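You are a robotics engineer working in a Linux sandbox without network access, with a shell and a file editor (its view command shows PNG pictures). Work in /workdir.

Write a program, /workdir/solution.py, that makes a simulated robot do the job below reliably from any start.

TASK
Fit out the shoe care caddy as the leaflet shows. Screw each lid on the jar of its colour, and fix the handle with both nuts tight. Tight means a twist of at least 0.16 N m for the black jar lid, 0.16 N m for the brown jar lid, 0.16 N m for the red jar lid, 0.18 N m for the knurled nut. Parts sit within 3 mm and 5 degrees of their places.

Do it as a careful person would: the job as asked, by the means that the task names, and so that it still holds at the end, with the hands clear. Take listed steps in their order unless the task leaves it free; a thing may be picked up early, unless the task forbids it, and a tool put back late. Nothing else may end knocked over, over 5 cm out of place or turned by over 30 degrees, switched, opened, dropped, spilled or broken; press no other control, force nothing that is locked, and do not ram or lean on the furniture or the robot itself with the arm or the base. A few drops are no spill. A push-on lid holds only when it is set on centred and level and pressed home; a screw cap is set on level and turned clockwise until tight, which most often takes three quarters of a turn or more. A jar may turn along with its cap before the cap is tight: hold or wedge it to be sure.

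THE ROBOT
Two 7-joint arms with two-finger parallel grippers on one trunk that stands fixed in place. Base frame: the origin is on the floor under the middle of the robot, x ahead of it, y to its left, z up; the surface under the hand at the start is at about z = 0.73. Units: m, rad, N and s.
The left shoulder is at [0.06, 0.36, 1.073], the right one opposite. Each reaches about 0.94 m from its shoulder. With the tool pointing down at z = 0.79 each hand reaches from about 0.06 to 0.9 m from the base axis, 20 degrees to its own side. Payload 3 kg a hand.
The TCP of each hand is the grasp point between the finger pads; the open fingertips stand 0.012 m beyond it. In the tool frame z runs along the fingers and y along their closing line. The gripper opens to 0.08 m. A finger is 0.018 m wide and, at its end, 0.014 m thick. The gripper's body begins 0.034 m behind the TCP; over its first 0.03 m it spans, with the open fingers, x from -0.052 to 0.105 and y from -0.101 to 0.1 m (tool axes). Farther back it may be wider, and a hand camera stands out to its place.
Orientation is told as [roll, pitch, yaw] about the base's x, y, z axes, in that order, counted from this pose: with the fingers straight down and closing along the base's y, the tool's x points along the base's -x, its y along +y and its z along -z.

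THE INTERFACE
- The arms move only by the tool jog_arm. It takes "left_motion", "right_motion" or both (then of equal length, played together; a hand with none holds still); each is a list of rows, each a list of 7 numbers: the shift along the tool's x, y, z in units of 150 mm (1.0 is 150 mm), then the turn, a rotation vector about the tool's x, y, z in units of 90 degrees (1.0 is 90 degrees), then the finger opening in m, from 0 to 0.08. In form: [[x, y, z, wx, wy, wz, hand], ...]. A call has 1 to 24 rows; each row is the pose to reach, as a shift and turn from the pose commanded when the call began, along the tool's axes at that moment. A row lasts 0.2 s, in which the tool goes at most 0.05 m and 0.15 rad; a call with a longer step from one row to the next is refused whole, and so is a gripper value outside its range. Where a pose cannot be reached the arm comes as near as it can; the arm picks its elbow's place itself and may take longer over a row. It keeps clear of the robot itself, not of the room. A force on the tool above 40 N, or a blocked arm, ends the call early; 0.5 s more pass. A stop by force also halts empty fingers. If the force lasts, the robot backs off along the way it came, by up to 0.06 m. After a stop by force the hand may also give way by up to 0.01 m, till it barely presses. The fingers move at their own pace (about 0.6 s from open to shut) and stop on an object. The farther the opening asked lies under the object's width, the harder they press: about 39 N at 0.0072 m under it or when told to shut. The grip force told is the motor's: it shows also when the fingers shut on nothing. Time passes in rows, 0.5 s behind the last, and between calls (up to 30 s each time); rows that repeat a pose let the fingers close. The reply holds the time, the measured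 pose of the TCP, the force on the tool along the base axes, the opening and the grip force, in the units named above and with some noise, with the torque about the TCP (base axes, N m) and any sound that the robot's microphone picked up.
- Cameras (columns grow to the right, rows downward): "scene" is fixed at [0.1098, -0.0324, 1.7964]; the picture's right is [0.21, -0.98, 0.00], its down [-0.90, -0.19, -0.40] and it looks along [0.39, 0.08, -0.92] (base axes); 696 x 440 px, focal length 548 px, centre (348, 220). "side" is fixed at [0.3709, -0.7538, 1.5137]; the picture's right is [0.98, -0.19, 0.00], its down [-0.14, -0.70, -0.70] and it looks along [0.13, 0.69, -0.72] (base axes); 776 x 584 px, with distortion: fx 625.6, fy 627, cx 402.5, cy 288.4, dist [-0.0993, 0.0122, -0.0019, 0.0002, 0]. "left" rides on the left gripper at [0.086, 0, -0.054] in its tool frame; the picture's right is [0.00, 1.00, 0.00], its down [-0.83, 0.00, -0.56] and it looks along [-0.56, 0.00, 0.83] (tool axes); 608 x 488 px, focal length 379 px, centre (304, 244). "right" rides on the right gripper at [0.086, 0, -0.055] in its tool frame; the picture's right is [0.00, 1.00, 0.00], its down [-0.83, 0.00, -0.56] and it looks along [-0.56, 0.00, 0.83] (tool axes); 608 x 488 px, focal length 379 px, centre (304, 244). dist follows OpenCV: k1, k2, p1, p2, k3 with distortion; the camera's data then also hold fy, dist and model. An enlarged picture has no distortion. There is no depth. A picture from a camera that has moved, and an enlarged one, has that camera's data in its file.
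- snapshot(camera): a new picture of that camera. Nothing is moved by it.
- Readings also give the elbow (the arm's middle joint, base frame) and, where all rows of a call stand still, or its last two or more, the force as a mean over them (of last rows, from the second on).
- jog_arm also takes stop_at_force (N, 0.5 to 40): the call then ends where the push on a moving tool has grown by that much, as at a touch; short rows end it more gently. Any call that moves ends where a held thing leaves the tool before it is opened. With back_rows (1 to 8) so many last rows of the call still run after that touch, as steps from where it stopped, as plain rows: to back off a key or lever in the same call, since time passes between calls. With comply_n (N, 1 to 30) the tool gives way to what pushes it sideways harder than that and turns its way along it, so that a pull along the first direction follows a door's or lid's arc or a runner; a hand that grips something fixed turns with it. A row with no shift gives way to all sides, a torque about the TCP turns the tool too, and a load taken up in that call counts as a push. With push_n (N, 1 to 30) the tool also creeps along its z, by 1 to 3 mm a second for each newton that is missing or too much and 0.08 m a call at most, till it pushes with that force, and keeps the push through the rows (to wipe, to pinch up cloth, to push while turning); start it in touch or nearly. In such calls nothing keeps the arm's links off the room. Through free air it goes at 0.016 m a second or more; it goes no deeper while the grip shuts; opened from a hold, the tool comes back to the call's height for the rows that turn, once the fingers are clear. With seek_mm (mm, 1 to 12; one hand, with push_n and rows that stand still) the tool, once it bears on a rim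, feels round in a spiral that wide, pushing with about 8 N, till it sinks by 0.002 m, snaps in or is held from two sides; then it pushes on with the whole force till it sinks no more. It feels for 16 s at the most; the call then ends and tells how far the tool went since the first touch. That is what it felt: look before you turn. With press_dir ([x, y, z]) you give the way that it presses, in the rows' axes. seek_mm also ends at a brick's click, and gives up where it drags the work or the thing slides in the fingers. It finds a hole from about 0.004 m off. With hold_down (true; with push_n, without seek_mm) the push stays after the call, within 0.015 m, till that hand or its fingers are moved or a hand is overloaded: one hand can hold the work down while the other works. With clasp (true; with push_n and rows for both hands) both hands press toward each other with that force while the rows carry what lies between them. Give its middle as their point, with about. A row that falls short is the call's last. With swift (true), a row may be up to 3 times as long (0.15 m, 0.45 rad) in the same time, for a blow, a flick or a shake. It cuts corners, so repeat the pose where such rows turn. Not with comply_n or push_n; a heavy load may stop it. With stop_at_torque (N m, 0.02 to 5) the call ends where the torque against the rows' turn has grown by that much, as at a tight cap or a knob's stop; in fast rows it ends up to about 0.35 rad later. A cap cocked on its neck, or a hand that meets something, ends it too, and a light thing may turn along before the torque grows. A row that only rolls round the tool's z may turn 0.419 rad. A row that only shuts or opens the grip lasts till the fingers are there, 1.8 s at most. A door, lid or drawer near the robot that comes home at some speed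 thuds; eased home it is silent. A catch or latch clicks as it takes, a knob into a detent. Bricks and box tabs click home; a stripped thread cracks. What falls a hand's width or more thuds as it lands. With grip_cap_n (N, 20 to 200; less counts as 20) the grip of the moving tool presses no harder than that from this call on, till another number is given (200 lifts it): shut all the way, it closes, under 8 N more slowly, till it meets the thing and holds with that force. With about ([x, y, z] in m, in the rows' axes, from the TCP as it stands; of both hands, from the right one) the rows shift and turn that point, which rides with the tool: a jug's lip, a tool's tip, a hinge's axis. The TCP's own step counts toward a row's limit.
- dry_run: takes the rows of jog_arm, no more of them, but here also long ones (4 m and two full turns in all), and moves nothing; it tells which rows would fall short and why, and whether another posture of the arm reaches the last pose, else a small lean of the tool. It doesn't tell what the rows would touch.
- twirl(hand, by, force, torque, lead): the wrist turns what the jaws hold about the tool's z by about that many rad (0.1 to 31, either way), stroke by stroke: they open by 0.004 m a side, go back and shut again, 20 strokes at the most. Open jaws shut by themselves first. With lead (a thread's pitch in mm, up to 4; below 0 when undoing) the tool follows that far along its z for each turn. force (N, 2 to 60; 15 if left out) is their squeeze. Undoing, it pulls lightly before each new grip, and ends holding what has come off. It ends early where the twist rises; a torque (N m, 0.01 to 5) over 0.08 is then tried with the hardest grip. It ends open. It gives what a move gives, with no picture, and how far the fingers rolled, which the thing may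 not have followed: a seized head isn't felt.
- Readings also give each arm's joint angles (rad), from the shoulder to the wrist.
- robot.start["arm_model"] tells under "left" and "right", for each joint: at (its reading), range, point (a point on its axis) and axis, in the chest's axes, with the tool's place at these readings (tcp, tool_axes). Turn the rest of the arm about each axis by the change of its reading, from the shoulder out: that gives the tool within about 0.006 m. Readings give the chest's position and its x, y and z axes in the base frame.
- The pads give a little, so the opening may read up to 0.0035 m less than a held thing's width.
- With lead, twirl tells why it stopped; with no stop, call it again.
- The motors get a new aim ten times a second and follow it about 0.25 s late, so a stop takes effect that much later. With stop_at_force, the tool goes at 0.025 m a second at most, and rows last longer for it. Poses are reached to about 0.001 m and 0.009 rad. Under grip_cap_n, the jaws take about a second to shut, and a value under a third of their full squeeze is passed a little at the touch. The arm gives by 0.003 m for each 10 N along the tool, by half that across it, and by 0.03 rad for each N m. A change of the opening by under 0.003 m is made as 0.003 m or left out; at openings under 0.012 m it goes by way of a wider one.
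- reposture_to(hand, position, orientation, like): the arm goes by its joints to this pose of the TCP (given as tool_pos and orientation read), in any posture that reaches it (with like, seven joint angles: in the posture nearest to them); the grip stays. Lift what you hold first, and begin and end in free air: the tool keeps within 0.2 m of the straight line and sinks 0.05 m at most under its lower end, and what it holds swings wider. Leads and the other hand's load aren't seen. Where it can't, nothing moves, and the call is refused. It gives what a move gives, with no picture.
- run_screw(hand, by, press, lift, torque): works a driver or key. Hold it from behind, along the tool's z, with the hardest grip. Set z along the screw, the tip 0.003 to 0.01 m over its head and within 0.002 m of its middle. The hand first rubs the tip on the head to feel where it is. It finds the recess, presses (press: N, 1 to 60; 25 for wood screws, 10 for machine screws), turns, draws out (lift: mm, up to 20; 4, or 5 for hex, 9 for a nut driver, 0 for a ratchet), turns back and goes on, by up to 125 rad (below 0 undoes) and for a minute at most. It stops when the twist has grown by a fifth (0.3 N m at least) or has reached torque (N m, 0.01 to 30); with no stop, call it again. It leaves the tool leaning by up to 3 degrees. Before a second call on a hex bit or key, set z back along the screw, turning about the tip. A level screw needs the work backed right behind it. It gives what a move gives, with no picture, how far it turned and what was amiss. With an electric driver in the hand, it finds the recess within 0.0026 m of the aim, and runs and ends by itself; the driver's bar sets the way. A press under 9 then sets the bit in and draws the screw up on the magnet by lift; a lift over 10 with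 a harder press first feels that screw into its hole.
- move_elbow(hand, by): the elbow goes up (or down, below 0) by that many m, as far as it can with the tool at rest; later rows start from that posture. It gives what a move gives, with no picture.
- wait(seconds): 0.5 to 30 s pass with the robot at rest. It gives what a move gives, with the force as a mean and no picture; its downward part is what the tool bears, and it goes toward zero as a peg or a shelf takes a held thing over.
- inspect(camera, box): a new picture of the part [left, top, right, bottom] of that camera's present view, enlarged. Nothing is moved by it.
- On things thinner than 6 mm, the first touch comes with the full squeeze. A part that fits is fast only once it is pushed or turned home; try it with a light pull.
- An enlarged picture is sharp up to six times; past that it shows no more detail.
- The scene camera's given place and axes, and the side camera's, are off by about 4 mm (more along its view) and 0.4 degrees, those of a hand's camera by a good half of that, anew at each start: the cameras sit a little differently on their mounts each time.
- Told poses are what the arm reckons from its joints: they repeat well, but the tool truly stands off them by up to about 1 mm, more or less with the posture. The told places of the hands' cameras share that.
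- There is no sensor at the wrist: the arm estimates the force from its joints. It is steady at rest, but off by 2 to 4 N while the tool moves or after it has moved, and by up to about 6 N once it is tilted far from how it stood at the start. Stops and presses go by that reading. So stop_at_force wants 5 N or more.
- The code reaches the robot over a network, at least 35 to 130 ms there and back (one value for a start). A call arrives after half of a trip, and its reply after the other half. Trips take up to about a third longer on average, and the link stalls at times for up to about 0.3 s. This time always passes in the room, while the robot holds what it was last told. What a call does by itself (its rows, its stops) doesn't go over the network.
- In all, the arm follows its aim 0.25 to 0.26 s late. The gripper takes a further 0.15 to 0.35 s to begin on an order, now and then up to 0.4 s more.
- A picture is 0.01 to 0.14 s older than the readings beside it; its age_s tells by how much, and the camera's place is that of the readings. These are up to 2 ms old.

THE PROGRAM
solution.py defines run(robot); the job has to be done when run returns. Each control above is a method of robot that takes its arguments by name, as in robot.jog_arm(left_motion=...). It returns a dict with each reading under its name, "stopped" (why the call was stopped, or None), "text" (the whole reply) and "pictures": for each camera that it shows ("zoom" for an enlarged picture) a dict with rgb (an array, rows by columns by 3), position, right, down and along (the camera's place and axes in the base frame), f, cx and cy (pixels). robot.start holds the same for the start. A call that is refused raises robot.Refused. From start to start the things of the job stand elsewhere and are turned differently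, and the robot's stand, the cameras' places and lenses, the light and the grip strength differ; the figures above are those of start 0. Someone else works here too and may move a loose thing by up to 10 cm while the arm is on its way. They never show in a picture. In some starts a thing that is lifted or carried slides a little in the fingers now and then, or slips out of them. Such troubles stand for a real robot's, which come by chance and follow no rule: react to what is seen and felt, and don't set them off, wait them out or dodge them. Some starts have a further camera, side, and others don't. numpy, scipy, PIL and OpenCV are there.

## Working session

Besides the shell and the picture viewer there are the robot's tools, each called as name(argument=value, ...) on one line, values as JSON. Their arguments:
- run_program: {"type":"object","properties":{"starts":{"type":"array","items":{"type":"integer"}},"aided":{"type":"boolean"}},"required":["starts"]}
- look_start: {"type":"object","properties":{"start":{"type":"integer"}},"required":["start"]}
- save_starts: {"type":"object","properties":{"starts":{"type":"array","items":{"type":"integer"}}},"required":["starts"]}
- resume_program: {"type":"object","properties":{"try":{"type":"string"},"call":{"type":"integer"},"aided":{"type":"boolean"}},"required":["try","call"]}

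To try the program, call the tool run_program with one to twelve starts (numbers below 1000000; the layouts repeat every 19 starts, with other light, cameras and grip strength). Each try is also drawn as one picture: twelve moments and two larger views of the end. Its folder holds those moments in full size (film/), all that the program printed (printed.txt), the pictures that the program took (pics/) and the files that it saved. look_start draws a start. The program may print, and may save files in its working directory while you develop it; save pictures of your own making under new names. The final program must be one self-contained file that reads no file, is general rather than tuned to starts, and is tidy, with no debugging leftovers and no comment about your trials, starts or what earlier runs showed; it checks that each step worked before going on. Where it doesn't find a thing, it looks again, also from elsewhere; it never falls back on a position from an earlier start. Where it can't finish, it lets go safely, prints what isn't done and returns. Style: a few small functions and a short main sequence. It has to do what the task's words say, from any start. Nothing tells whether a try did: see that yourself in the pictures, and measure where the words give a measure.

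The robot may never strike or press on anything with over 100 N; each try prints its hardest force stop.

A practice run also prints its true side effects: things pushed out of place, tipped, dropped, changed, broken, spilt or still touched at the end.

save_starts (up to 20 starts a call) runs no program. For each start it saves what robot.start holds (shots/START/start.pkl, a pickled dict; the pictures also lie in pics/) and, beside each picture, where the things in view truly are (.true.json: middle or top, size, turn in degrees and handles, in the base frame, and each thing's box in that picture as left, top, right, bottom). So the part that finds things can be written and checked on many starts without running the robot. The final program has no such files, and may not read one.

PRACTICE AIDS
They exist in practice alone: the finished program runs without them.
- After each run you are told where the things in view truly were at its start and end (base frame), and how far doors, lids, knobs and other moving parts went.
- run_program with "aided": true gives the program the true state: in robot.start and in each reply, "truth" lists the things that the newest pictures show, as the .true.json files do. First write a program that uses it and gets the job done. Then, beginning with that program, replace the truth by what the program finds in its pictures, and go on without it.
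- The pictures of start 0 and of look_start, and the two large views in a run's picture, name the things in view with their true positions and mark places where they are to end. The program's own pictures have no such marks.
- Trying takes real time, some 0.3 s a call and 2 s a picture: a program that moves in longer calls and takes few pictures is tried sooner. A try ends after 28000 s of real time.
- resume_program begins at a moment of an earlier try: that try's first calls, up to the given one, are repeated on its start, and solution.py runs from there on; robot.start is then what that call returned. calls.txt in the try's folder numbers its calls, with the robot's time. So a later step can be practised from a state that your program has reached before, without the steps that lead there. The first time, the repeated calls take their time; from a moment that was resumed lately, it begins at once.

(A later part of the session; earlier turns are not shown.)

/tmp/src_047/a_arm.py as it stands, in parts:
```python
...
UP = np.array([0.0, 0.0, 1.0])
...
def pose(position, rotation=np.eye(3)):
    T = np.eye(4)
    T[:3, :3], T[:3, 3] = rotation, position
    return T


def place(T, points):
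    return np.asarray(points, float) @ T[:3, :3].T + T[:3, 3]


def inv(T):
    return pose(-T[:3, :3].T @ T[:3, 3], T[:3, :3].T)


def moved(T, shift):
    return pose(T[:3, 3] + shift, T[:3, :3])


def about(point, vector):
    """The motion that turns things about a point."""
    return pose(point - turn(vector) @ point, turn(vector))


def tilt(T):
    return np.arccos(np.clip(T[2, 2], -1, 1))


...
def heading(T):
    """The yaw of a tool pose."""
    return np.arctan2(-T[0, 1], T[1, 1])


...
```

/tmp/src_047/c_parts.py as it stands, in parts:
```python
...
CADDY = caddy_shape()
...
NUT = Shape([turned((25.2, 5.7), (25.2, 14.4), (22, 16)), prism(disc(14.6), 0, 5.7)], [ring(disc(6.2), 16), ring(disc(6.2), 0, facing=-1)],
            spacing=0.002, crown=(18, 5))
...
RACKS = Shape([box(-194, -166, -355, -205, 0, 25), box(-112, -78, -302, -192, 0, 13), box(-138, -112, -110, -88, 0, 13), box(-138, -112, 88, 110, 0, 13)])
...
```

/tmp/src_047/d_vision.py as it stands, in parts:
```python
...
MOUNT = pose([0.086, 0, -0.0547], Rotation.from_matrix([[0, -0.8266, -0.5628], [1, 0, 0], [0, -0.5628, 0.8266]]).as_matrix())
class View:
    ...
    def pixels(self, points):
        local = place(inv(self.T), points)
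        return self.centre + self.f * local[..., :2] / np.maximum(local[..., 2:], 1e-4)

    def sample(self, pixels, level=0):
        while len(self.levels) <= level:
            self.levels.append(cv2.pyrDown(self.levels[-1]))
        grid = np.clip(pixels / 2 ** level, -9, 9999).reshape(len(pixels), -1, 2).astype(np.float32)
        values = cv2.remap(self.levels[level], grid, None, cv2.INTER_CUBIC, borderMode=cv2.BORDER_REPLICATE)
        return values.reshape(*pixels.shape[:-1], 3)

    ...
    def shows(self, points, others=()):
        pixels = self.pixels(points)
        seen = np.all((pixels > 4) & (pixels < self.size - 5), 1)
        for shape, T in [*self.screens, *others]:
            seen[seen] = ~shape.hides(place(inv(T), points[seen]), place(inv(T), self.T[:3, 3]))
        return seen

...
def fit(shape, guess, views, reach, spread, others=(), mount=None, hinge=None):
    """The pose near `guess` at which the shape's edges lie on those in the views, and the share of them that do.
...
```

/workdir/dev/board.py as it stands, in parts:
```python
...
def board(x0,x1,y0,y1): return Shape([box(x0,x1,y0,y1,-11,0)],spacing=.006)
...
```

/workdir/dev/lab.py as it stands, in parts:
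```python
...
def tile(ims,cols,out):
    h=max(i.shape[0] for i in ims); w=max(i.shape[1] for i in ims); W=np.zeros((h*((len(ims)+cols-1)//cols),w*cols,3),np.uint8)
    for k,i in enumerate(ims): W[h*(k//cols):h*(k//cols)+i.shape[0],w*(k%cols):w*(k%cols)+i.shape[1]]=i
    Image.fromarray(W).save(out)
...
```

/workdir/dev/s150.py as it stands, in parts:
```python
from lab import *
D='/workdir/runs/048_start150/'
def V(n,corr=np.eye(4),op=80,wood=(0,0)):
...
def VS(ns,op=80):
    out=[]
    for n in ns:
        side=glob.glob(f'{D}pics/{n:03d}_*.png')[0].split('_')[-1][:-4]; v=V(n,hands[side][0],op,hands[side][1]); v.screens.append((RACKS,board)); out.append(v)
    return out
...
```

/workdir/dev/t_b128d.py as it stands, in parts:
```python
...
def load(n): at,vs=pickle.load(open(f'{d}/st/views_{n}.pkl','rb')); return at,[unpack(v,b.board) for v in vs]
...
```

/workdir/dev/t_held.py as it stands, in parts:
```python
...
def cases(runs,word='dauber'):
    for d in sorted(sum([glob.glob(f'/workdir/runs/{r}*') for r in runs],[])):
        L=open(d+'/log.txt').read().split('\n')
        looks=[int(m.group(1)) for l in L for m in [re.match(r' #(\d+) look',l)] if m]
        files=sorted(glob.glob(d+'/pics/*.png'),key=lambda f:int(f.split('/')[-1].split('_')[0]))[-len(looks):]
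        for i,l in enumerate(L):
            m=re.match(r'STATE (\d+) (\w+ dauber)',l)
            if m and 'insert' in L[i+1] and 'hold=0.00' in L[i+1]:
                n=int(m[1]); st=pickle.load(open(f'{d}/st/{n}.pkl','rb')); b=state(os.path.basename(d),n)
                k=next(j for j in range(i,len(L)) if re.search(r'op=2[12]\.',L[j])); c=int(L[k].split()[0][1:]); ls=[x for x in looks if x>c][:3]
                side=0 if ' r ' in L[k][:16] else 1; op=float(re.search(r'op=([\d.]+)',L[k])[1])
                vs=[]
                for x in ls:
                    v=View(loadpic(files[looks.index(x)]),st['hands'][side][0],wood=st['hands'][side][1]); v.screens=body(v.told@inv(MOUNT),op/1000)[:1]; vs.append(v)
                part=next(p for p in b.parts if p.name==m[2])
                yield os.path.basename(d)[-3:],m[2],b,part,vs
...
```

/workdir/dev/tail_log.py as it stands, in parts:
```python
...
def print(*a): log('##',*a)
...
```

View /tmp/p.png

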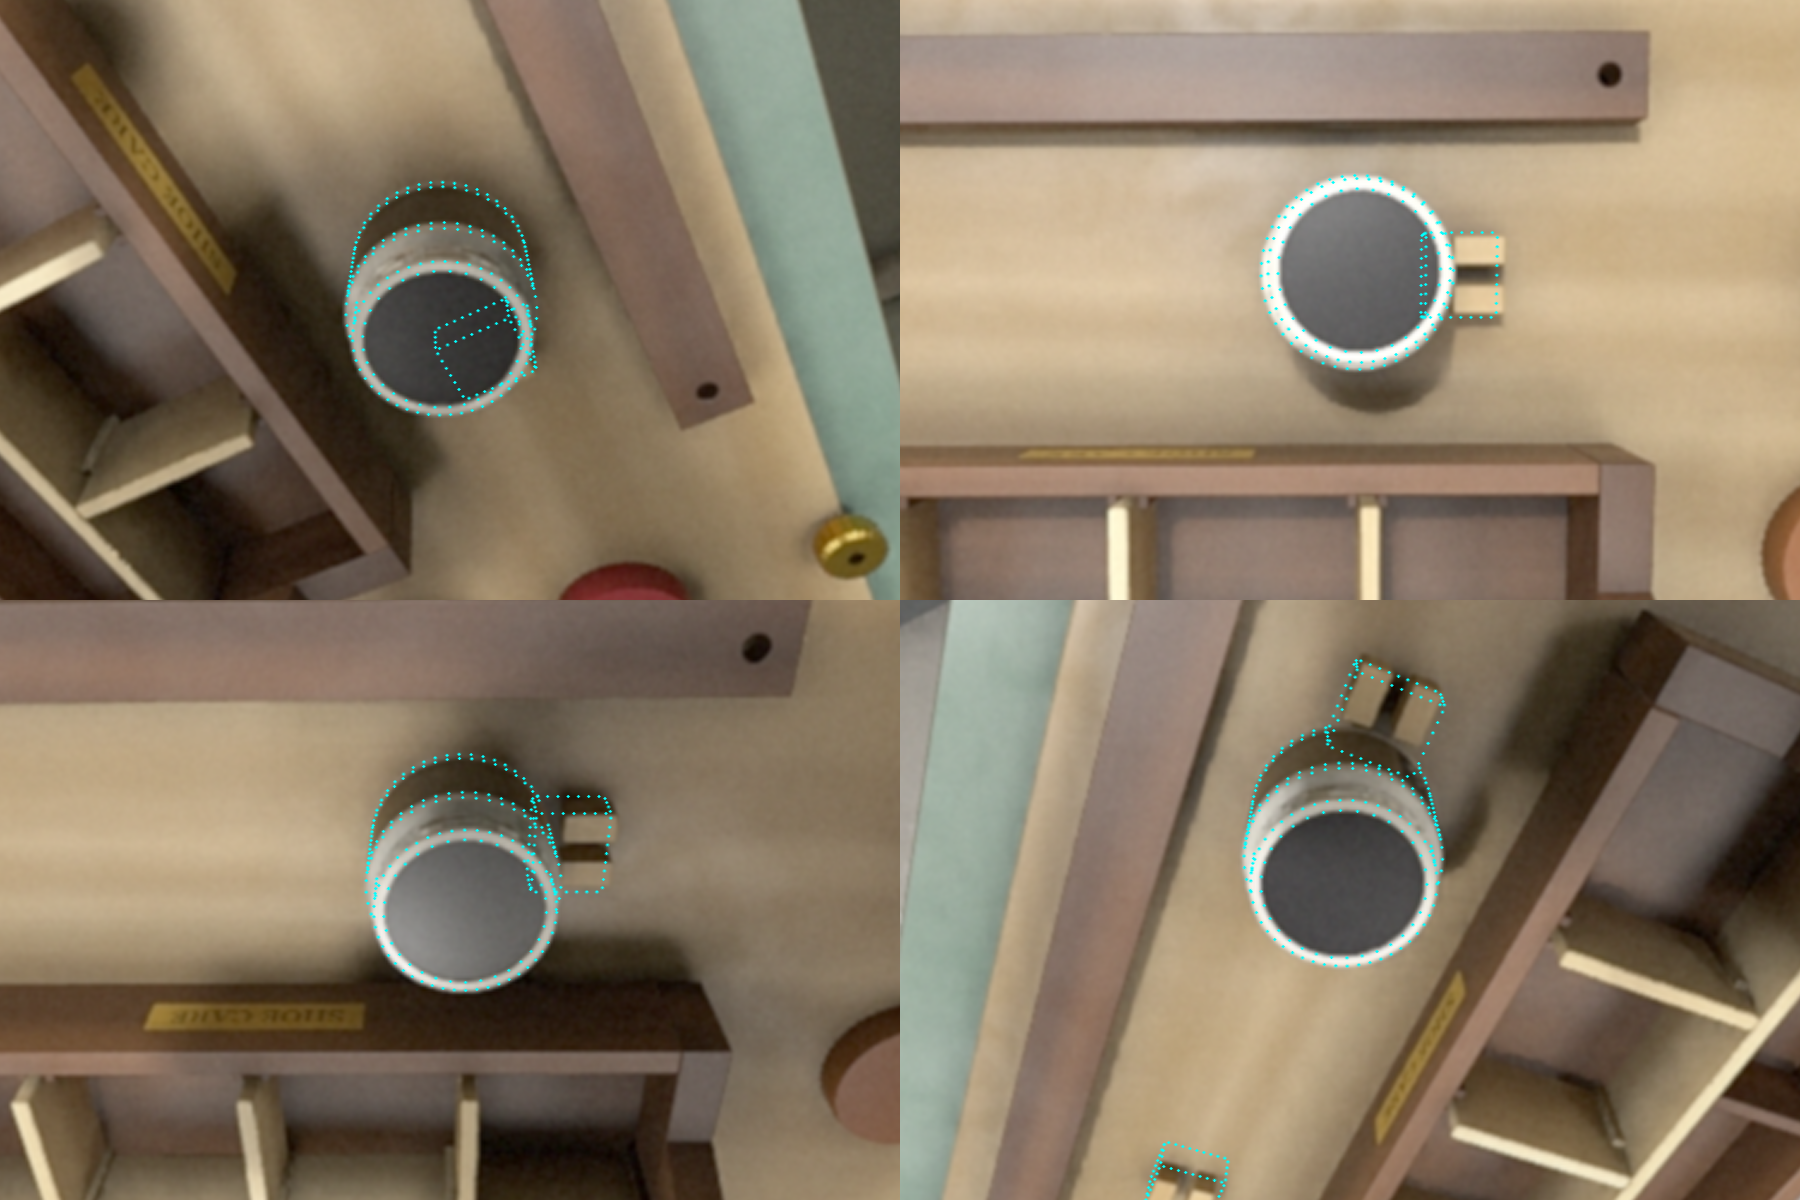

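```bash
cd /workdir/dev; cat > s150b.py <<'E'
from s150 import *
def ortho(vs,x0,x1,y0,y1,z,s=5):
    X,Y=np.mgrid[x1:x0:-1/s,y1:y0:-1/s]; P=place(board,np.c_[X.ravel(),Y.ravel(),np.full(X.size,z)]/1000).reshape(*X.shape,3)
    c=P[X.shape[0]//2,X.shape[1]//2]; v=min((v for v in vs if v.shows(c[None],[(CADDY,board)])[0]),key=lambda v:np.linalg.norm((v.T[:3,3]-c)*[1.5,1.5,1]))
    im=(255*(np.clip(v.sample(v.pixels(P)),0,255)/255)**.8).astype(np.uint8).copy()
    for x in range(int(np.ceil(x0/10))*10,x1,10): cv2.line(im,(0,int((x1-x)*s)),(12,int((x1-x)*s)),(0,0,255),1); cv2.putText(im,str(x),(14,int((x1-x)*s)+4),0,.4,(0,0,255))
    for y in range(int(np.ceil(y0/10))*10,y1,10): cv2.line(im,(int((y1-y)*s),0),(int((y1-y)*s),12),(0,0,255),1); cv2.putText(im,str(y),(int((y1-y)*s)-14,24),0,.4,(0,0,255))
    for so in RACKS.solids:
        lo,hi=so.corners.min(0)*1000,so.corners.max(0)*1000
        cv2.rectangle(im,(int((y1-hi[1])*s),int((x1-hi[0])*s)),(int((y1-lo[1])*s),int((x1-lo[0])*s)),(0,255,255),1)
    return im
ns=sorted(int(os.path.basename(f).split('_')[0]) for f in glob.glob(D+'pics/*.png')); vs=VS([n for n in ns if n>=264 and n<480])
for v in vs: v.screens=v.screens[:1]
tile([ortho(vs,-160,-90,40,170,13,6),ortho(vs,-160,-90,-170,-40,13,6),ortho(vs,-130,-60,-325,-170,13),ortho(vs,-215,-145,-370,-195,25)],2,'/tmp/p.png')
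E
python3 s150b.py
```

```text
(no output)
```

View /tmp/p.png

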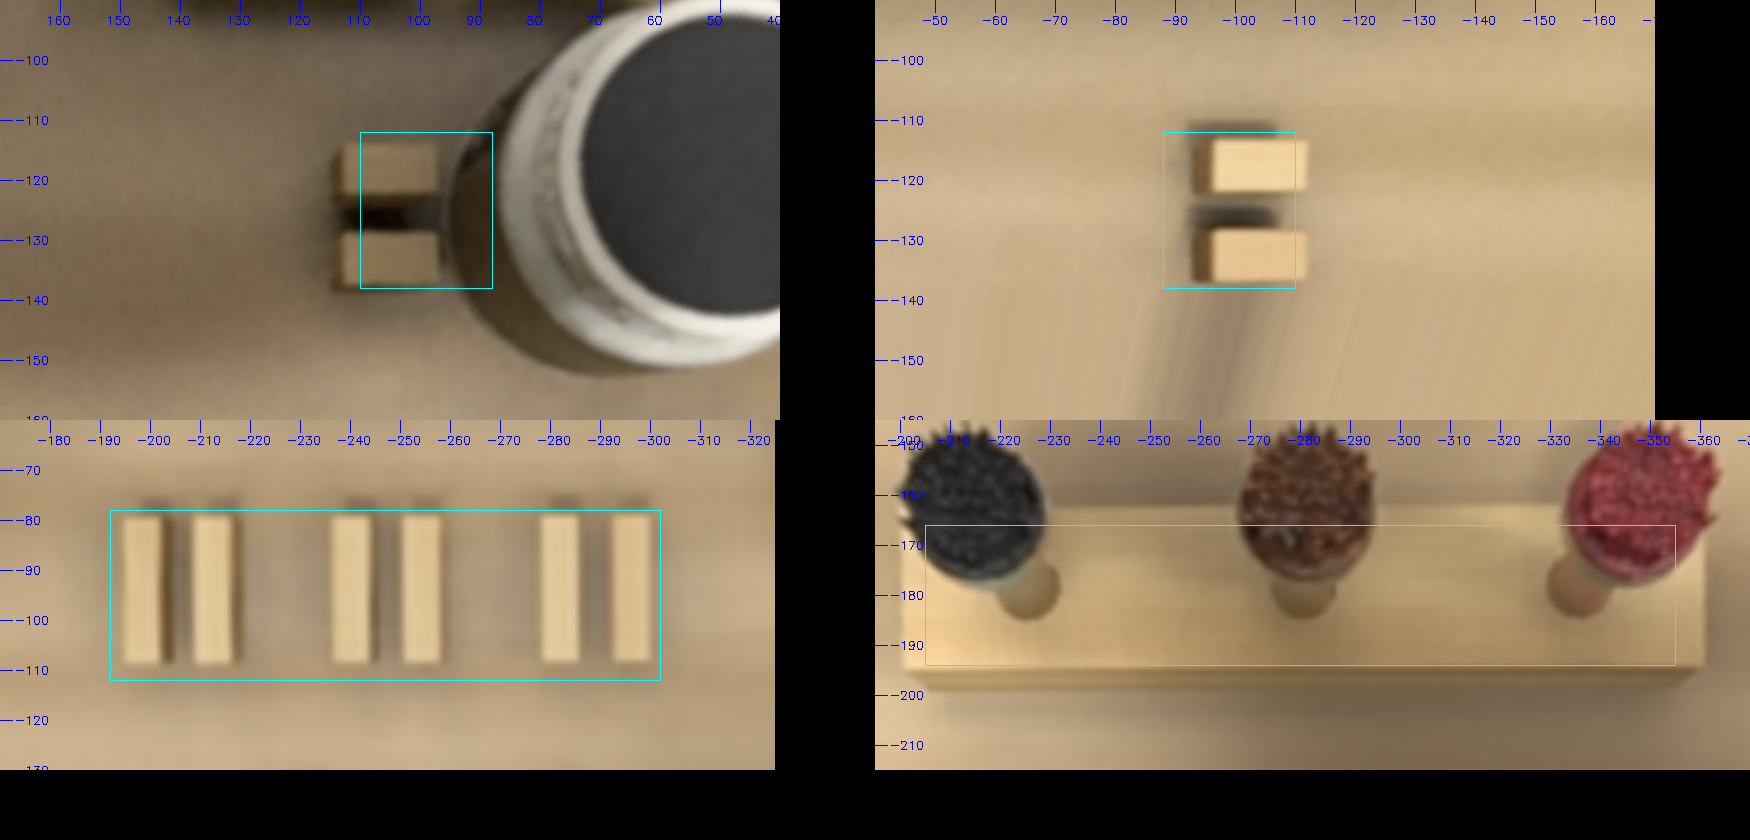

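```bash
cd /workdir; for s in 149 152 151; do echo == $s; awk '$4=="twirl"{f=1} f{printf "%s:%.0f:%s ", $1,$2,substr($4,1,4)} END{print ""}' runs/048_start$s/calls.txt | fold -w 230; done; ls runs/048_start149/pics | grep png | tail -62 | tr '\n' ' '
```

```text
== 149
711:1190:twir 712:1190:snap 713:1191:jog_ 714:1231:twir 715:1232:snap 716:1233:jog_ 717:1272:twir 718:1272:snap 719:1274:jog_ 720:1304:twir 721:1304:snap 722:1306:jog_ 723:1347:twir 724:1347:snap 725:1348:jog_ 726:1391:twir 727:13
91:snap 728:1392:jog_ 729:1445:twir 730:1445:snap 731:1446:jog_ 732:1494:twir 733:1494:snap 734:1495:jog_ 735:1541:twir 736:1541:snap 737:1542:jog_ 738:1586:twir 739:1586:snap 740:1587:jog_ 741:1626:twir 742:1626:snap 743:1627:jog
_ 744:1670:twir 745:1670:snap 746:1672:jog_ 747:1673:jog_ 748:1675:jog_ 749:1678:jog_ 750:1685:repo 751:1686:jog_ 752:1686:snap 753:1688:repo 754:1689:jog_ 755:1689:snap 756:1692:repo 757:1693:jog_ 758:1693:snap 759:1695:repo 760:
1696:jog_ 761:1696:snap 762:1699:repo 763:1700:jog_ 764:1700:snap 765:1727:jog_ 766:1731:repo 767:1732:jog_ 768:1732:snap 769:1733:jog_ 770:1733:snap 771:1736:jog_ 772:1738:jog_ 773:1738:snap 774:1740:jog_ 775:1740:snap 776:1741:j
og_ 777:1767:twir 778:1767:snap 779:1769:jog_ 780:1769:snap 781:1770:jog_ 782:1770:snap 783:1773:jog_ 784:1776:repo 785:1778:jog_ 786:1778:snap 787:1779:jog_ 788:1779:snap 789:1782:jog_ 790:1784:jog_ 791:1784:snap 792:1790:jog_ 79
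3:1792:jog_ 794:1792:snap 795:1793:jog_ 796:1793:snap 797:1794:jog_ 798:1795:jog_ 799:1796:jog_ 800:1797:jog_ 801:1798:jog_ 802:1800:jog_ 803:1800:snap 804:1802:jog_ 805:1821:twir 806:1821:snap 807:1823:jog_ 808:1862:twir 809:1862
:snap 810:1864:jog_ 811:1903:twir 812:1903:snap 813:1905:jog_ 814:1935:twir 815:1935:snap 816:1936:jog_ 817:1978:twir 818:1978:snap 819:1980:jog_ 820:2019:twir 821:2020:snap 822:2021:jog_ 823:2021:snap 824:2022:jog_ 825:2023:snap 
826:2025:jog_ 827:2028:repo 828:2028:jog_ 
== 152
844:1466:twir 845:1466:snap 846:1467:jog_ 847:1499:twir 848:1499:snap 849:1500:jog_ 850:1541:twir 851:1541:snap 852:1542:jog_ 853:1582:twir 854:1582:snap 855:1583:jog_ 856:1621:twir 857:1621:snap 858:1622:jog_ 859:1622:snap 860:16
24:jog_ 861:1624:snap 862:1630:repo 863:1631:jog_ 864:1631:snap 865:1633:repo 866:1634:jog_ 867:1634:snap 868:1636:repo 869:1638:jog_ 870:1638:snap 871:1640:repo 872:1641:jog_ 873:1641:snap 874:1643:repo 875:1644:jog_ 876:1644:sna
p 877:1675:jog_ 878:1679:repo 879:1680:jog_ 880:1680:snap 881:1682:jog_ 882:1682:snap 883:1685:jog_ 884:1687:jog_ 885:1687:snap 886:1692:jog_ 887:1694:jog_ 888:1694:snap 889:1695:jog_ 890:1695:snap 891:1698:jog_ 892:1700:jog_ 893:
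1701:jog_ 894:1701:snap 895:1703:jog_ 896:1703:snap 897:1706:jog_ 898:1710:repo 899:1711:jog_ 900:1712:jog_ 901:1716:repo 902:1717:jog_ 903:1717:snap 904:1718:jog_ 905:1718:snap 906:1722:jog_ 907:1724:jog_ 908:1724:snap 909:1729:j
og_ 910:1731:jog_ 911:1731:snap 912:1732:jog_ 913:1732:snap 914:1733:jog_ 915:1734:jog_ 916:1735:jog_ 917:1736:jog_ 918:1738:jog_ 919:1739:jog_ 920:1739:snap 921:1740:jog_ 922:1750:twir 923:1750:snap 924:1751:jog_ 925:1792:twir 92
6:1792:snap 927:1793:jog_ 928:1834:twir 929:1834:snap 930:1835:jog_ 931:1874:twir 932:1875:snap 933:1876:jog_ 934:1913:twir 935:1913:snap 936:1915:jog_ 937:1915:snap 938:1916:jog_ 939:1916:snap 940:1918:jog_ 941:1921:repo 942:1922
:jog_ 
== 151
805:1403:twir 806:1403:snap 807:1404:jog_ 808:1444:twir 809:1444:snap 810:1445:jog_ 811:1476:twir 812:1476:snap 813:1477:jog_ 814:1516:twir 815:1516:snap 816:1517:jog_ 817:1554:twir 818:1554:snap 819:1555:jog_ 820:1555:snap 821:15
57:jog_ 822:1557:snap 823:1562:repo 824:1564:jog_ 825:1564:snap 826:1566:repo 827:1567:jog_ 828:1567:snap 829:1569:repo 830:1570:jog_ 831:1570:snap 832:1573:repo 833:1574:jog_ 834:1574:snap 835:1576:repo 836:1577:jog_ 837:1577:sna
p 838:1607:jog_ 839:1613:repo 840:1614:jog_ 841:1614:snap 842:1617:repo 843:1618:jog_ 844:1618:snap 845:1620:repo 846:1621:jog_ 847:1621:snap 848:1623:repo 849:1624:jog_ 850:1624:snap 851:1627:repo 852:1628:jog_ 853:1628:snap 854:
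1633:repo 855:1634:jog_ 856:1634:snap 857:1637:repo 858:1638:jog_ 859:1638:snap 860:1640:repo 861:1640:jog_ 862:1641:snap 863:1643:repo 864:1644:jog_ 865:1644:snap 866:1647:repo 867:1648:jog_ 868:1648:snap 869:1683:repo 870:1684:j
og_ 871:1684:snap 872:1687:repo 873:1688:jog_ 874:1688:snap 875:1690:repo 876:1691:jog_ 877:1691:snap 878:1694:repo 879:1695:jog_ 880:1695:snap 881:1697:repo 882:1698:jog_ 883:1698:snap 884:1721:jog_ 885:1725:repo 886:1726:jog_ 88
7:1727:jog_ 888:1731:repo 889:1732:jog_ 890:1732:snap 891:1734:repo 892:1735:jog_ 893:1736:snap 894:1738:repo 895:1739:jog_ 896:1739:snap 897:1742:repo 898:1743:jog_ 899:1743:snap 900:1745:repo 901:1746:jog_ 902:1746:snap 903:1752
:repo 904:1752:jog_ 905:1753:snap 906:1755:repo 907:1756:jog_ 908:1756:snap 909:1758:repo 910:1759:jog_ 911:1759:snap 912:1762:repo 913:1763:jog_ 914:1763:snap 915:1765:repo 916:1766:jog_ 917:1766:snap 918:1791:jog_ 919:1794:repo 
920:1795:jog_ 921:1798:repo 922:1799:jog_ 923:1799:snap 924:1801:repo 925:1802:jog_ 926:1802:snap 927:1804:repo 928:1805:jog_ 929:1805:snap 930:1808:repo 931:1809:jog_ 932:1809:snap 933:1811:repo 934:1812:jog_ 935:1812:snap 936:18
44:jog_ 937:1848:repo 938:1850:jog_ 939:1850:snap 940:1851:jog_ 941:1851:snap 942:1855:jog_ 943:1856:jog_ 944:1856:snap 945:1862:jog_ 946:1864:jog_ 947:1865:jog_ 948:1867:jog_ 949:1870:jog_ 950:1871:jog_ 951:1873:repo 952:1874:jog
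_ 953:1874:snap 954:1877:repo 955:1878:jog_ 956:1878:snap 957:1880:repo 958:1881:jog_ 959:1881:snap 960:1884:repo 961:1884:jog_ 962:1885:snap 963:1887:repo 964:1888:jog_ 965:1888:snap 966:1919:jog_ 967:1921:repo 968:1922:jog_ 969:
1922:snap 970:1924:jog_ 971:1924:snap 972:1927:jog_ 973:1929:jog_ 974:1929:snap 975:1935:jog_ 976:1936:jog_ 977:1936:snap 978:1938:jog_ 979:1938:snap 980:1941:jog_ 981:1942:jog_ 982:1944:jog_ 983:1944:snap 984:1945:jog_ 985:1946:s
nap 986:1947:jog_ 987:1949:jog_ 988:1950:jog_ 989:1953:jog_ 990:1954:jog_ 991:1957:repo 992:1958:jog_ 993:1958:snap 994:1961:repo 995:1962:jog_ 996:1962:snap 997:1964:repo 998:1965:jog_ 999:1965:snap 1000:1968:repo 1001:1968:jog_ 
1002:1969:snap 1003:1971:repo 1004:1972:jog_ 1005:1972:snap 1006:1994:jog_ 1007:1997:repo 1008:1998:jog_ 1009:2000:jog_ 1010:2003:repo 1011:2004:jog_ 1012:2004:snap 1013:2006:jog_ 1014:2006:snap 1015:2010:jog_ 1016:2011:jog_ 1017:
2011:snap 1018:2017:jog_ 1019:2019:jog_ 1020:2019:snap 1021:2020:jog_ 1022:2020:snap 1023:2021:jog_ 1024:2022:jog_ 1025:2023:jog_ 1026:2024:jog_ 1027:2026:jog_ 1028:2028:jog_ 1029:2028:snap 1030:2029:jog_ 1031:2048:twir 1032:2049:
snap 1033:2050:jog_ 1034:2088:twir 1035:2088:snap 1036:2090:jog_ 1037:2129:twir 1038:2129:snap 1039:2130:jog_ 1040:2170:twir 1041:2170:snap 1042:2171:jog_ 1043:2209:twir 1044:2209:snap 1045:2210:jog_ 1046:2211:snap 1047:2212:jog_ 
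1048:2212:snap 1049:2214:jog_ 1050:2217:repo 1051:2218:jog_ 
680_right.png 685_right.png 687_right.png 689_right.png 697_right.png 699_right.png 702_right.png 705_right.png 709_right.png 712_right.png 715_right.png 722_left.png 724_left.png 727_left.png 730_left.png 732_left.png 740_left.png 742_left.png 746_left.png 748_left.png 752_left.png 755_left.png 757_left.png 764_left.png 767_left.png 771_left.png 774_left.png 778_left.png 781_left.png 785_left.png 788_left.png 792_left.png 795_left.png 799_left.png 802_left.png 806_left.png 813_left.png 816_left.png 819_left.png 822_left.png 825_left.png 829_left.png 831_left.png 834_left.png 836_left.png 840_left.png 842_left.png 844_left.png 848_left.png 850_left.png 853_left.png 856_left.png 858_left.png 865_left.png 868_left.png 872_left.png 875_left.png 878_left.png 882_left.png 885_left.png 887_left.png 889_left.png 
```

View /workdir/runs/048_start149/film.png

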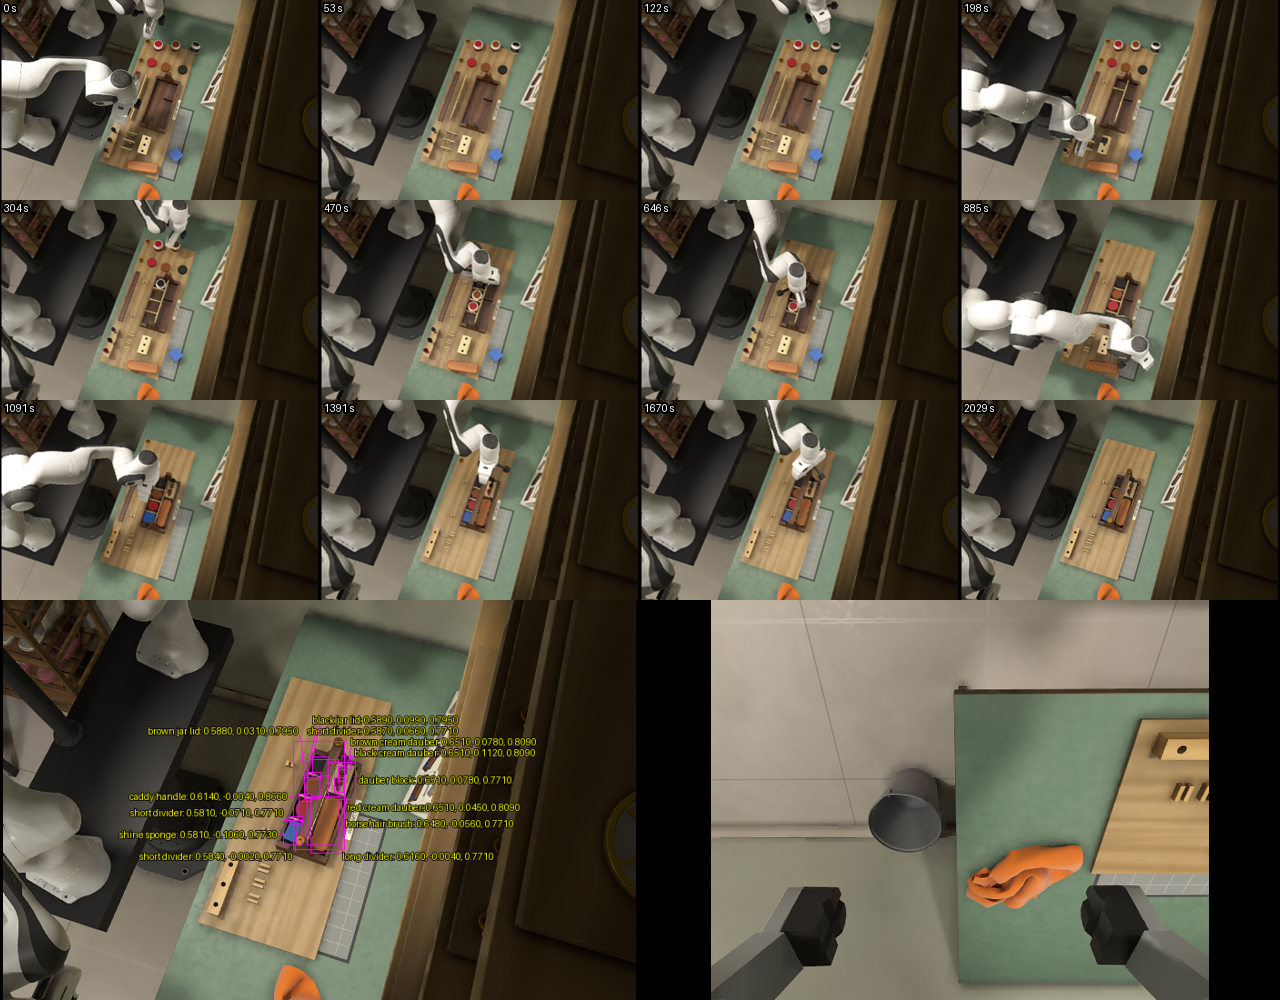

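```bash
cd /workdir/dev; sed -e "s/048_start150/048_start149/" s150.py | sed -n '1,/^b=state/p' | head -n -1 > s149.py; cat >> s149.py <<'E'
ns=[757,764,767,771,774,778,781,785,788,792,795,799,802,806,844,848,850]
c=moved(about(board[:3,3],UP*np.radians(-2.6))@board,[-.005,.004,0]); ims=[]
for n in ns:
    v=VS([n],33)[0]; v.screens=v.screens[:1]
    c,sh=fit(CADDY,c,[v],.004,(.004,.004,.0005,.002,.002,.02)); g=c@pose([0,.1434,.1322])
    s,T=max(((s,T) for z in (0,.003,.006,.009) for T,s in [fit(NUT,moved(g,UP*z),[v],.002,(.001,.001,.002,.02,.02,.001))]),key=first)
    tool=v.told@inv(MOUNT)
    print(n,f'caddy {sh:.2f}',c[:2,3],f'nut {s:.2f}',(place(inv(g),T[:3,3])*1000).round(1),round(np.degrees(tilt(T)),1),'tool',(place(inv(g),tool[:3,3])*1000).round(1),round(heading(tool),2))
    u,w=v.pixels(place(g,[[0,0,.01]]))[0].astype(int); im=(255*(np.clip(v.levels[0],0,255)/255)**.7).astype(np.uint8); im=np.pad(im,((100,100),(100,100),(0,0)))
    ims.append(cv2.putText(cv2.resize(im[w+10:w+190,u:u+200],None,fx=1.3,fy=1.3),str(n),(4,16),0,.6,(0,255,255)))
tile(ims,6,'/tmp/p.png')
E
python3 s149.py
```

```text
757 caddy 0.27 [ 0.6138 -0.0038] nut 0.24 [-0.1 -0.3  5.8] 0.1 tool [-2.3 -4.3 47.2] -0.26
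764 caddy 0.29 [ 0.6141 -0.0037] nut 0.31 [ 0.  -1.   5.3] 0.0 tool [-2.5 -4.4 22.3] -0.25
767 caddy 0.34 [ 0.6141 -0.0056] nut 0.87 [-0.1 -1.   5.4] 0.6 tool [-0.8 -2.3 21.4] -2.11
771 caddy 0.36 [ 0.6145 -0.0056] nut 0.86 [-0.2 -0.2  3.7] 0.6 tool [-0.4 -2.1 19.5] -1.69
774 caddy 0.32 [ 0.6149 -0.0052] nut 0.88 [-0.2 -0.7  2. ] 0.5 tool [ 0.3 -2.3 18.6] -1.26
778 caddy 0.29 [ 0.6164 -0.0065] nut 0.84 [ 0.9 -0.9 -0. ] 0.1 tool [ 0.9 -0.9 17.1] 2.29
781 caddy 0.46 [ 0.6185 -0.0062] nut 0.84 [ 0.7 -0.4 -0.9] 0.3 tool [-2.6  0.3 16.3] 2.72
785 caddy 0.42 [ 0.6183 -0.0045] nut 0.82 [ 0.6 -0.  -0.7] 0.4 tool [-1.2 -0.  17.7] 3.14
788 caddy 0.53 [ 0.6185 -0.0044] nut 0.86 [ 0.4  0.4 -0.5] 0.3 tool [-0.   0.1 17.9] -2.69
792 caddy 0.66 [ 0.6182 -0.004 ] nut 0.87 [ 0.5  0.7 -0.4] 0.3 tool [-0.3 -0.4 18.2] -2.26
795 caddy 0.58 [ 0.6186 -0.0037] nut 0.86 [ 0.1  0.6 -0.6] 0.2 tool [ 0.   0.7 18. ] -1.83
799 caddy 0.56 [ 0.618  -0.0041] nut 0.87 [ 0.1  0.5 -0.6] 0.2 tool [ 0.   0.2 18.3] -1.4
802 caddy 0.31 [ 0.6185 -0.0035] nut 0.87 [ 0.5 -0.5 -0.2] 0.5 tool [-0.8  1.3 18.1] 2.17
806 caddy 0.45 [ 0.6183 -0.0025] nut 0.85 [ 0.7 -0.3  0. ] 0.3 tool [-2.1  0.5 18. ] 2.59
844 caddy 0.63 [ 0.617  -0.0019] nut 0.93 [0.3 0.9 0.3] 0.3 tool [  0.3  -1.3 135.4] -1.73
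848 caddy 0.53 [ 0.6178 -0.0019] nut 0.00 [ 0. -0.  0.] 0.1 tool [-194.    78.5    4.3] -0.03
850 caddy 0.77 [ 0.6176 -0.0019] nut 0.00 [0. 0. 0.] 0.1 tool [-195.6   77.1  -55. ] -0.03Traceback (most recent call last):
  File "/workdir/dev/s149.py", line 26, in <module>
    ims.append(cv2.putText(cv2.resize(im[w+10:w+190,u:u+200],None,fx=1.3,fy=1.3),str(n),(4,16),0,.6,(0,255,255)))
                           ~~~~~~~~~~^^^^^^^^^^^^^^^^^^^^^^^^^^^^^^^^^^^^^^^^^^^
cv2.error: OpenCV(4.12.0) /io/opencv/modules/imgproc/src/resize.cpp:4208: error: (-215:Assertion failed) !ssize.empty() in function 'resize'
```

View /tmp/p.png

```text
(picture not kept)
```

```bash
cd /workdir; cp solution.py /tmp/solution_047.py; grep -h " twirl" runs/04[46]_*/log.txt 2>/dev/null | cut -c1-230 | sed -e 's/.*\] F/F/' | tail -45; cat > solution.py <<'E'
def run(robot):
    for a in (dict(by=9.0, force=15), dict(by=9.0, force=15), dict(by=5.0, force=15), dict(by=5.0, force=30), dict(by=5.0, force=50)):
        r = robot.twirl(hand="left", torque=0.3, lead=1.0, **a)
        print(a, r["stopped"], "|", " ".join(l for l in r["text"].split("\n") if not l.startswith(("right", "chest", "left_joint", "left_elbow")))[:700])
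E
```

```text
(no output)
```

resume_program(try="048_start149", call=725)

```text
start 149: the program ran to its end; ended at 1501 s after 5 calls; force stops 0; side effects: none; picture: runs/049_start149/film.png
truly, at the start (base frame, m): long divider middle [0.491, -0.009, 0.763], turned -90.0 degrees; short divider middle [0.523, -0.214, 0.763], turned -90.0 degrees; short divider middle [0.523, -0.256, 0.763], turned -90.0 degrees; short divider middle [0.523, -0.298, 0.763], turned -90.0 degrees; black cream jar middle [0.711, 0.394, 0.762], turned -22.0 degrees; black cream dauber middle [0.438, -0.234, 0.789], turned -90.0 degrees; brown cream jar middle [0.597, 0.364, 0.766], turned 69.0 degrees; brown cream dauber middle [0.438, -0.289, 0.789], turned -90.0 degrees; red cream jar middle [0.498, 0.336, 0.766], turned -90.0 degrees; red cream dauber middle [0.438, -0.344, 0.789], turned -90.0 degrees; dauber block middle [0.608, -0.254, 0.763], turned -90.0 degrees; shine sponge middle [0.776, -0.254, 0.754], turned 57.0 degrees; horsehair brush middle [0.634, -0.361, 0.763], turned -171.0 degrees; caddy handle middle [0.435, -0.009, 0.748], turned -90.0 degrees; black jar lid middle [0.678, 0.236, 0.748], turned -90.0 degrees; brown jar lid middle [0.579, 0.222, 0.748], turned 162.0 degrees
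truly, at the end (base frame, m): long divider middle [0.619, -0.004, 0.771], turned -90.0 degrees; short divider middle [0.587, 0.065, 0.771], turned -91.0 degrees; short divider middle [0.587, -0.004, 0.771], turned -91.0 degrees; short divider middle [0.587, -0.073, 0.771], turned -91.0 degrees; black cream jar middle [0.586, 0.099, 0.774], turned 103.0 degrees; black cream dauber middle [0.65, 0.114, 0.809], turned -85.0 degrees; brown cream jar middle [0.587, 0.031, 0.774], turned -146.0 degrees; brown cream dauber middle [0.651, 0.08, 0.809], turned -68.0 degrees; red cream jar middle [0.587, -0.038, 0.774], turned -30.0 degrees; red cream dauber middle [0.651, 0.047, 0.809], turned -52.0 degrees; dauber block middle [0.651, 0.08, 0.771], turned -89.0 degrees; shine sponge middle [0.587, -0.108, 0.773], turned 89.0 degrees; horsehair brush middle [0.651, -0.057, 0.771], turned -89.0 degrees; caddy handle middle [0.617, -0.004, 0.866], turned -91.0 degrees; black jar lid middle [0.586, 0.099, 0.795], turned -121.0 degrees; brown jar lid middle [0.587, 0.031, 0.795], turned 167.0 degrees
{'by': 9.0, 'force': 15} None | clock: 1391.2 left_tool_pos: [0.617, 0.1384, 0.8917] left_orientation: [-0.004, 0.0, 3.14] left_force: [1.6, -0.9, 0.0] left_mean force: [1.48, -0.4, -0.02] left_wrist_torque: [0.11, 0.11, 0.08] left_opening: 0.0394 left_finger_force: 0.0 fingers rolled: 9.006 strokes: 4
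{'by': 9.0, 'force': 15} None | clock: 1444.5 left_tool_pos: [0.6188, 0.1392, 0.8923] left_orientation: [-0.004, 0.002, -2.698] left_force: [1.3, -2.9, -1.2] left_mean force: [1.48, -2.33, -0.66] left_wrist_torque: [0.23, 0.05, 0.1] left_opening: 0.0369 left_finger_force: 0.0 fingers rolled: 9.006 strokes: 5
{'by': 5.0, 'force': 15} None | clock: 1476.7 left_tool_pos: [0.6189, 0.1403, 0.8928] left_orientation: [0.002, 0.016, -1.389] left_force: [1.5, -2.7, -0.6] left_mean force: [1.46, -2.79, -0.64] left_wrist_torque: [0.25, 0.11, 0.13] left_opening: 0.0387 left_finger_force: 0.0 fingers rolled: 4.992 strokes: 4
{'by': 5.0, 'force': 30} the twist at the wrist rose to the torque asked for | clock: 1489.0 left_tool_pos: [0.6188, 0.1401, 0.8929] left_orientation: [0.0, 0.016, -1.7] left_force: [1.3, -2.4, -1.6] left_mean force: [1.32, -2.34, -1.65] left_wrist_torque: [0.32, -0.03, 0.11] left_opening: 0.0381 left_finger_force: 0.0 fingers rolled: 0.209 strokes: 2 stopped: the twist at the wrist rose to the torque asked for
{'by': 5.0, 'force': 50} the twist at the wrist rose to the torque asked for | clock: 1501.4 left_tool_pos: [0.6189, 0.1404, 0.893] left_orientation: [0.0, 0.017, -1.721] left_force: [1.6, -2.5, -0.6] left_mean force: [1.59, -2.37, -0.65] left_wrist_torque: [0.34, 0.15, 0.1] left_opening: 0.0363 left_finger_force: 0.2 fingers rolled: 0.017 strokes: 2 stopped: the twist at the wrist rose to the torque asked for
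```

```bash
cd /workdir; cp /tmp/solution_047.py solution.py; cd dev; cat > s149c.py <<'E'
import sys
from lab import *
for run in sys.argv[1:]:
    D=f'/workdir/runs/{run}/'; calls=[l.split() for l in open(D+'calls.txt') if l[0].isdigit()]
    snaps=[k for k,c in enumerate(calls) if c[3]=='snapshot']; files=sorted(glob.glob(D+'pics/*.json'),key=lambda f:int(os.path.basename(f).split('_')[0]))
    files=[f for f in files if not os.path.basename(f).startswith('000')]; assert len(files)==len(snaps),(len(files),len(snaps))
    print(run)
    for k,f in zip(snaps,files):
        if calls[k-1][3]=='twirl' or k+2<len(calls) and calls[k+2][3]=='twirl':
            c=json.load(open(f)); T=pose(c['position'],Rotation.from_matrix(np.c_[c['right'],c['down'],c['along']]).as_matrix())@inv(MOUNT)
            print('  ',os.path.basename(f)[:-5],calls[k-1][3][:5],(T[:3,3]*1000).round(1),f'yaw {heading(T):.2f} tilt {np.degrees(np.arccos(-T[2,2])):.1f}')
E
python3 s149c.py 048_start149 048_start152 047_start143 047_start144; ls ../runs/047_start143; head -c 600 ../runs/047_start143/printed.txt
```

```text
048_start149
   764_left jog_a [620.2 135.3 895.8] yaw -0.25 tilt 0.2
   767_left twirl [620.1 135.4 895.1] yaw -2.11 tilt 0.1
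   771_left twirl [620.  135.6 893.3] yaw -1.69 tilt 0.5
   774_left twirl [619.6 135.8 892.4] yaw -1.26 tilt 0.5
   778_left twirl [618.6 135.9 891. ] yaw 2.29 tilt 0.2
   781_left twirl [615.6 137.3 890.7] yaw 2.72 tilt 0.3
   785_left twirl [617.5 138.8 892. ] yaw 3.14 tilt 0.3
   788_left twirl [619.2 139.  891.9] yaw -2.69 tilt 0.6
   792_left twirl [618.6 138.9 892.1] yaw -2.26 tilt 0.4
   795_left twirl [619.9 140.3 891.9] yaw -1.83 tilt 0.2
   799_left twirl [620.5 139.6 892. ] yaw -1.40 tilt 0.6
   802_left twirl [620.2 141.2 891.8] yaw 2.17 tilt 0.2
   806_left twirl [619.4 141.4 891.1] yaw 2.59 tilt 0.6
   836_left jog_a [622.1 140.7 890.1] yaw -0.37 tilt 0.1
   840_left twirl [620.9 140.8 889.5] yaw -1.73 tilt 0.3
   865_left jog_a [ 613.3 -145.5  895.6] yaw -0.54 tilt 0.1
   868_left twirl [ 611.5 -145.9  895.9] yaw -2.40 tilt 0.5
   872_left twirl [ 610.5 -145.8  893.6] yaw -1.98 tilt 0.7
   875_left twirl [ 610.  -145.4  891.4] yaw -1.56 tilt 0.5
   878_left twirl [ 609.  -144.5  891.2] yaw 2.00 tilt 0.1
   882_left twirl [ 607.3 -145.2  890.7] yaw 2.43 tilt 0.1
   885_left twirl [ 608.1 -146.7  889.5] yaw -1.39 tilt 0.1
048_start152
   900_left jog_a [569.4 133.4 895.8] yaw 0.26 tilt 0.5
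   903_left twirl [569.  131.8 894.5] yaw -1.59 tilt 0.1
   906_left twirl [568.2 134.1 894. ] yaw 1.97 tilt 0.1
   910_left twirl [568.4 134.4 893. ] yaw 2.39 tilt 0.5
   913_left twirl [568.6 134.8 890.6] yaw 2.81 tilt 0.5
   916_left twirl [568.3 134.9 891.7] yaw -2.54 tilt 0.2
   981_right jog_a [ 566.9 -150.7  895.6] yaw -3.14 tilt 0.5
   984_right twirl [ 565.9 -149.7  896. ] yaw -1.82 tilt 0.2
   987_right twirl [ 565.3 -152.1  894.1] yaw -1.40 tilt 0.4
   991_right twirl [ 564.8 -151.6  891.9] yaw -0.97 tilt 0.5
   994_right twirl [ 564.  -151.7  890. ] yaw -0.55 tilt 0.3
   997_right twirl [ 564.2 -152.   891.1] yaw 0.32 tilt 0.2
047_start143
   913_left jog_a [618.5  84.5 895.7] yaw -1.05 tilt 0.5
   916_left twirl [617.3  85.  895.8] yaw -2.90 tilt 0.4
   920_left twirl [616.7  85.4 894.4] yaw -2.47 tilt 0.7
   923_left twirl [615.9  85.9 892.7] yaw -2.05 tilt 0.4
   927_left twirl [615.   85.7 891.7] yaw -1.64 tilt 0.4
   930_left twirl [613.6  86.4 890.9] yaw -1.47 tilt 0.1
   955_left jog_a [ 618.3 -200.4  896.5] yaw -1.81 tilt 0.6
   959_left twirl [ 616.4 -199.   896.1] yaw 2.62 tilt 0.4
   962_left twirl [ 616.6 -200.   894.7] yaw 3.03 tilt 0.6
   965_left twirl [ 616.1 -199.4  893. ] yaw -2.84 tilt 0.6
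   969_left twirl [ 615.3 -198.6  891.7] yaw -2.42 tilt 0.6
   972_left twirl [ 613.  -198.   890.9] yaw -1.57 tilt 0.1
047_start144
   901_left jog_a [517.6  85.2 895.5] yaw -0.52 tilt 0.4
   904_left twirl [516.6  85.3 894.9] yaw -2.37 tilt 0.3
   908_left twirl [516.5  85.1 894.4] yaw -1.95 tilt 0.5
   911_left twirl [515.8  85.1 894.1] yaw -1.53 tilt 0.3
   914_left twirl [512.7  89.  891.2] yaw 2.03 tilt 0.5
   918_left twirl [512.6  87.6 891.6] yaw -3.09 tilt 0.3
   967_right jog_a [ 518.6 -199.4  894.8] yaw 1.85 tilt 0.7
   970_right twirl [ 519.2 -200.1  895.2] yaw 0.00 tilt 0.4
   973_right twirl [ 519.4 -199.8  893.6] yaw 0.42 tilt 0.3
   977_right twirl [ 518.8 -199.7  891.5] yaw 0.84 tilt 0.6
   980_right twirl [ 519.  -199.4  890.3] yaw 1.26 tilt 0.7
   983_right twirl [ 518.1 -199.9  889.5] yaw 1.32 tilt 0.1
calls.txt
film
film.png
pics
printed.txt
solution.py
long divider: 0.4 mm and 0.1 degrees off its place
short divider: 1.3 mm and 0.2 degrees off its place
short divider: 1.9 mm and 0.5 degrees off its place
short divider: 1.6 mm and 0.1 degrees off its place
black jar: 0.7 mm and 0.0 degrees off its place
brown jar: 0.9 mm and 0.0 degrees off its place
red jar: 1.1 mm and 0.0 degrees off its place
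black lid: 0.2 mm and 0.0 degrees off its place
brown lid: 1.9 mm and 1.3 degrees off its place
the fingers did not close on the red lid
red lid: 1.1 mm and 0.0 degrees off its place
sponge: 1.7 mm and 0.3 degrees off its place
brush: 0.5 mm and 0.2 d
```

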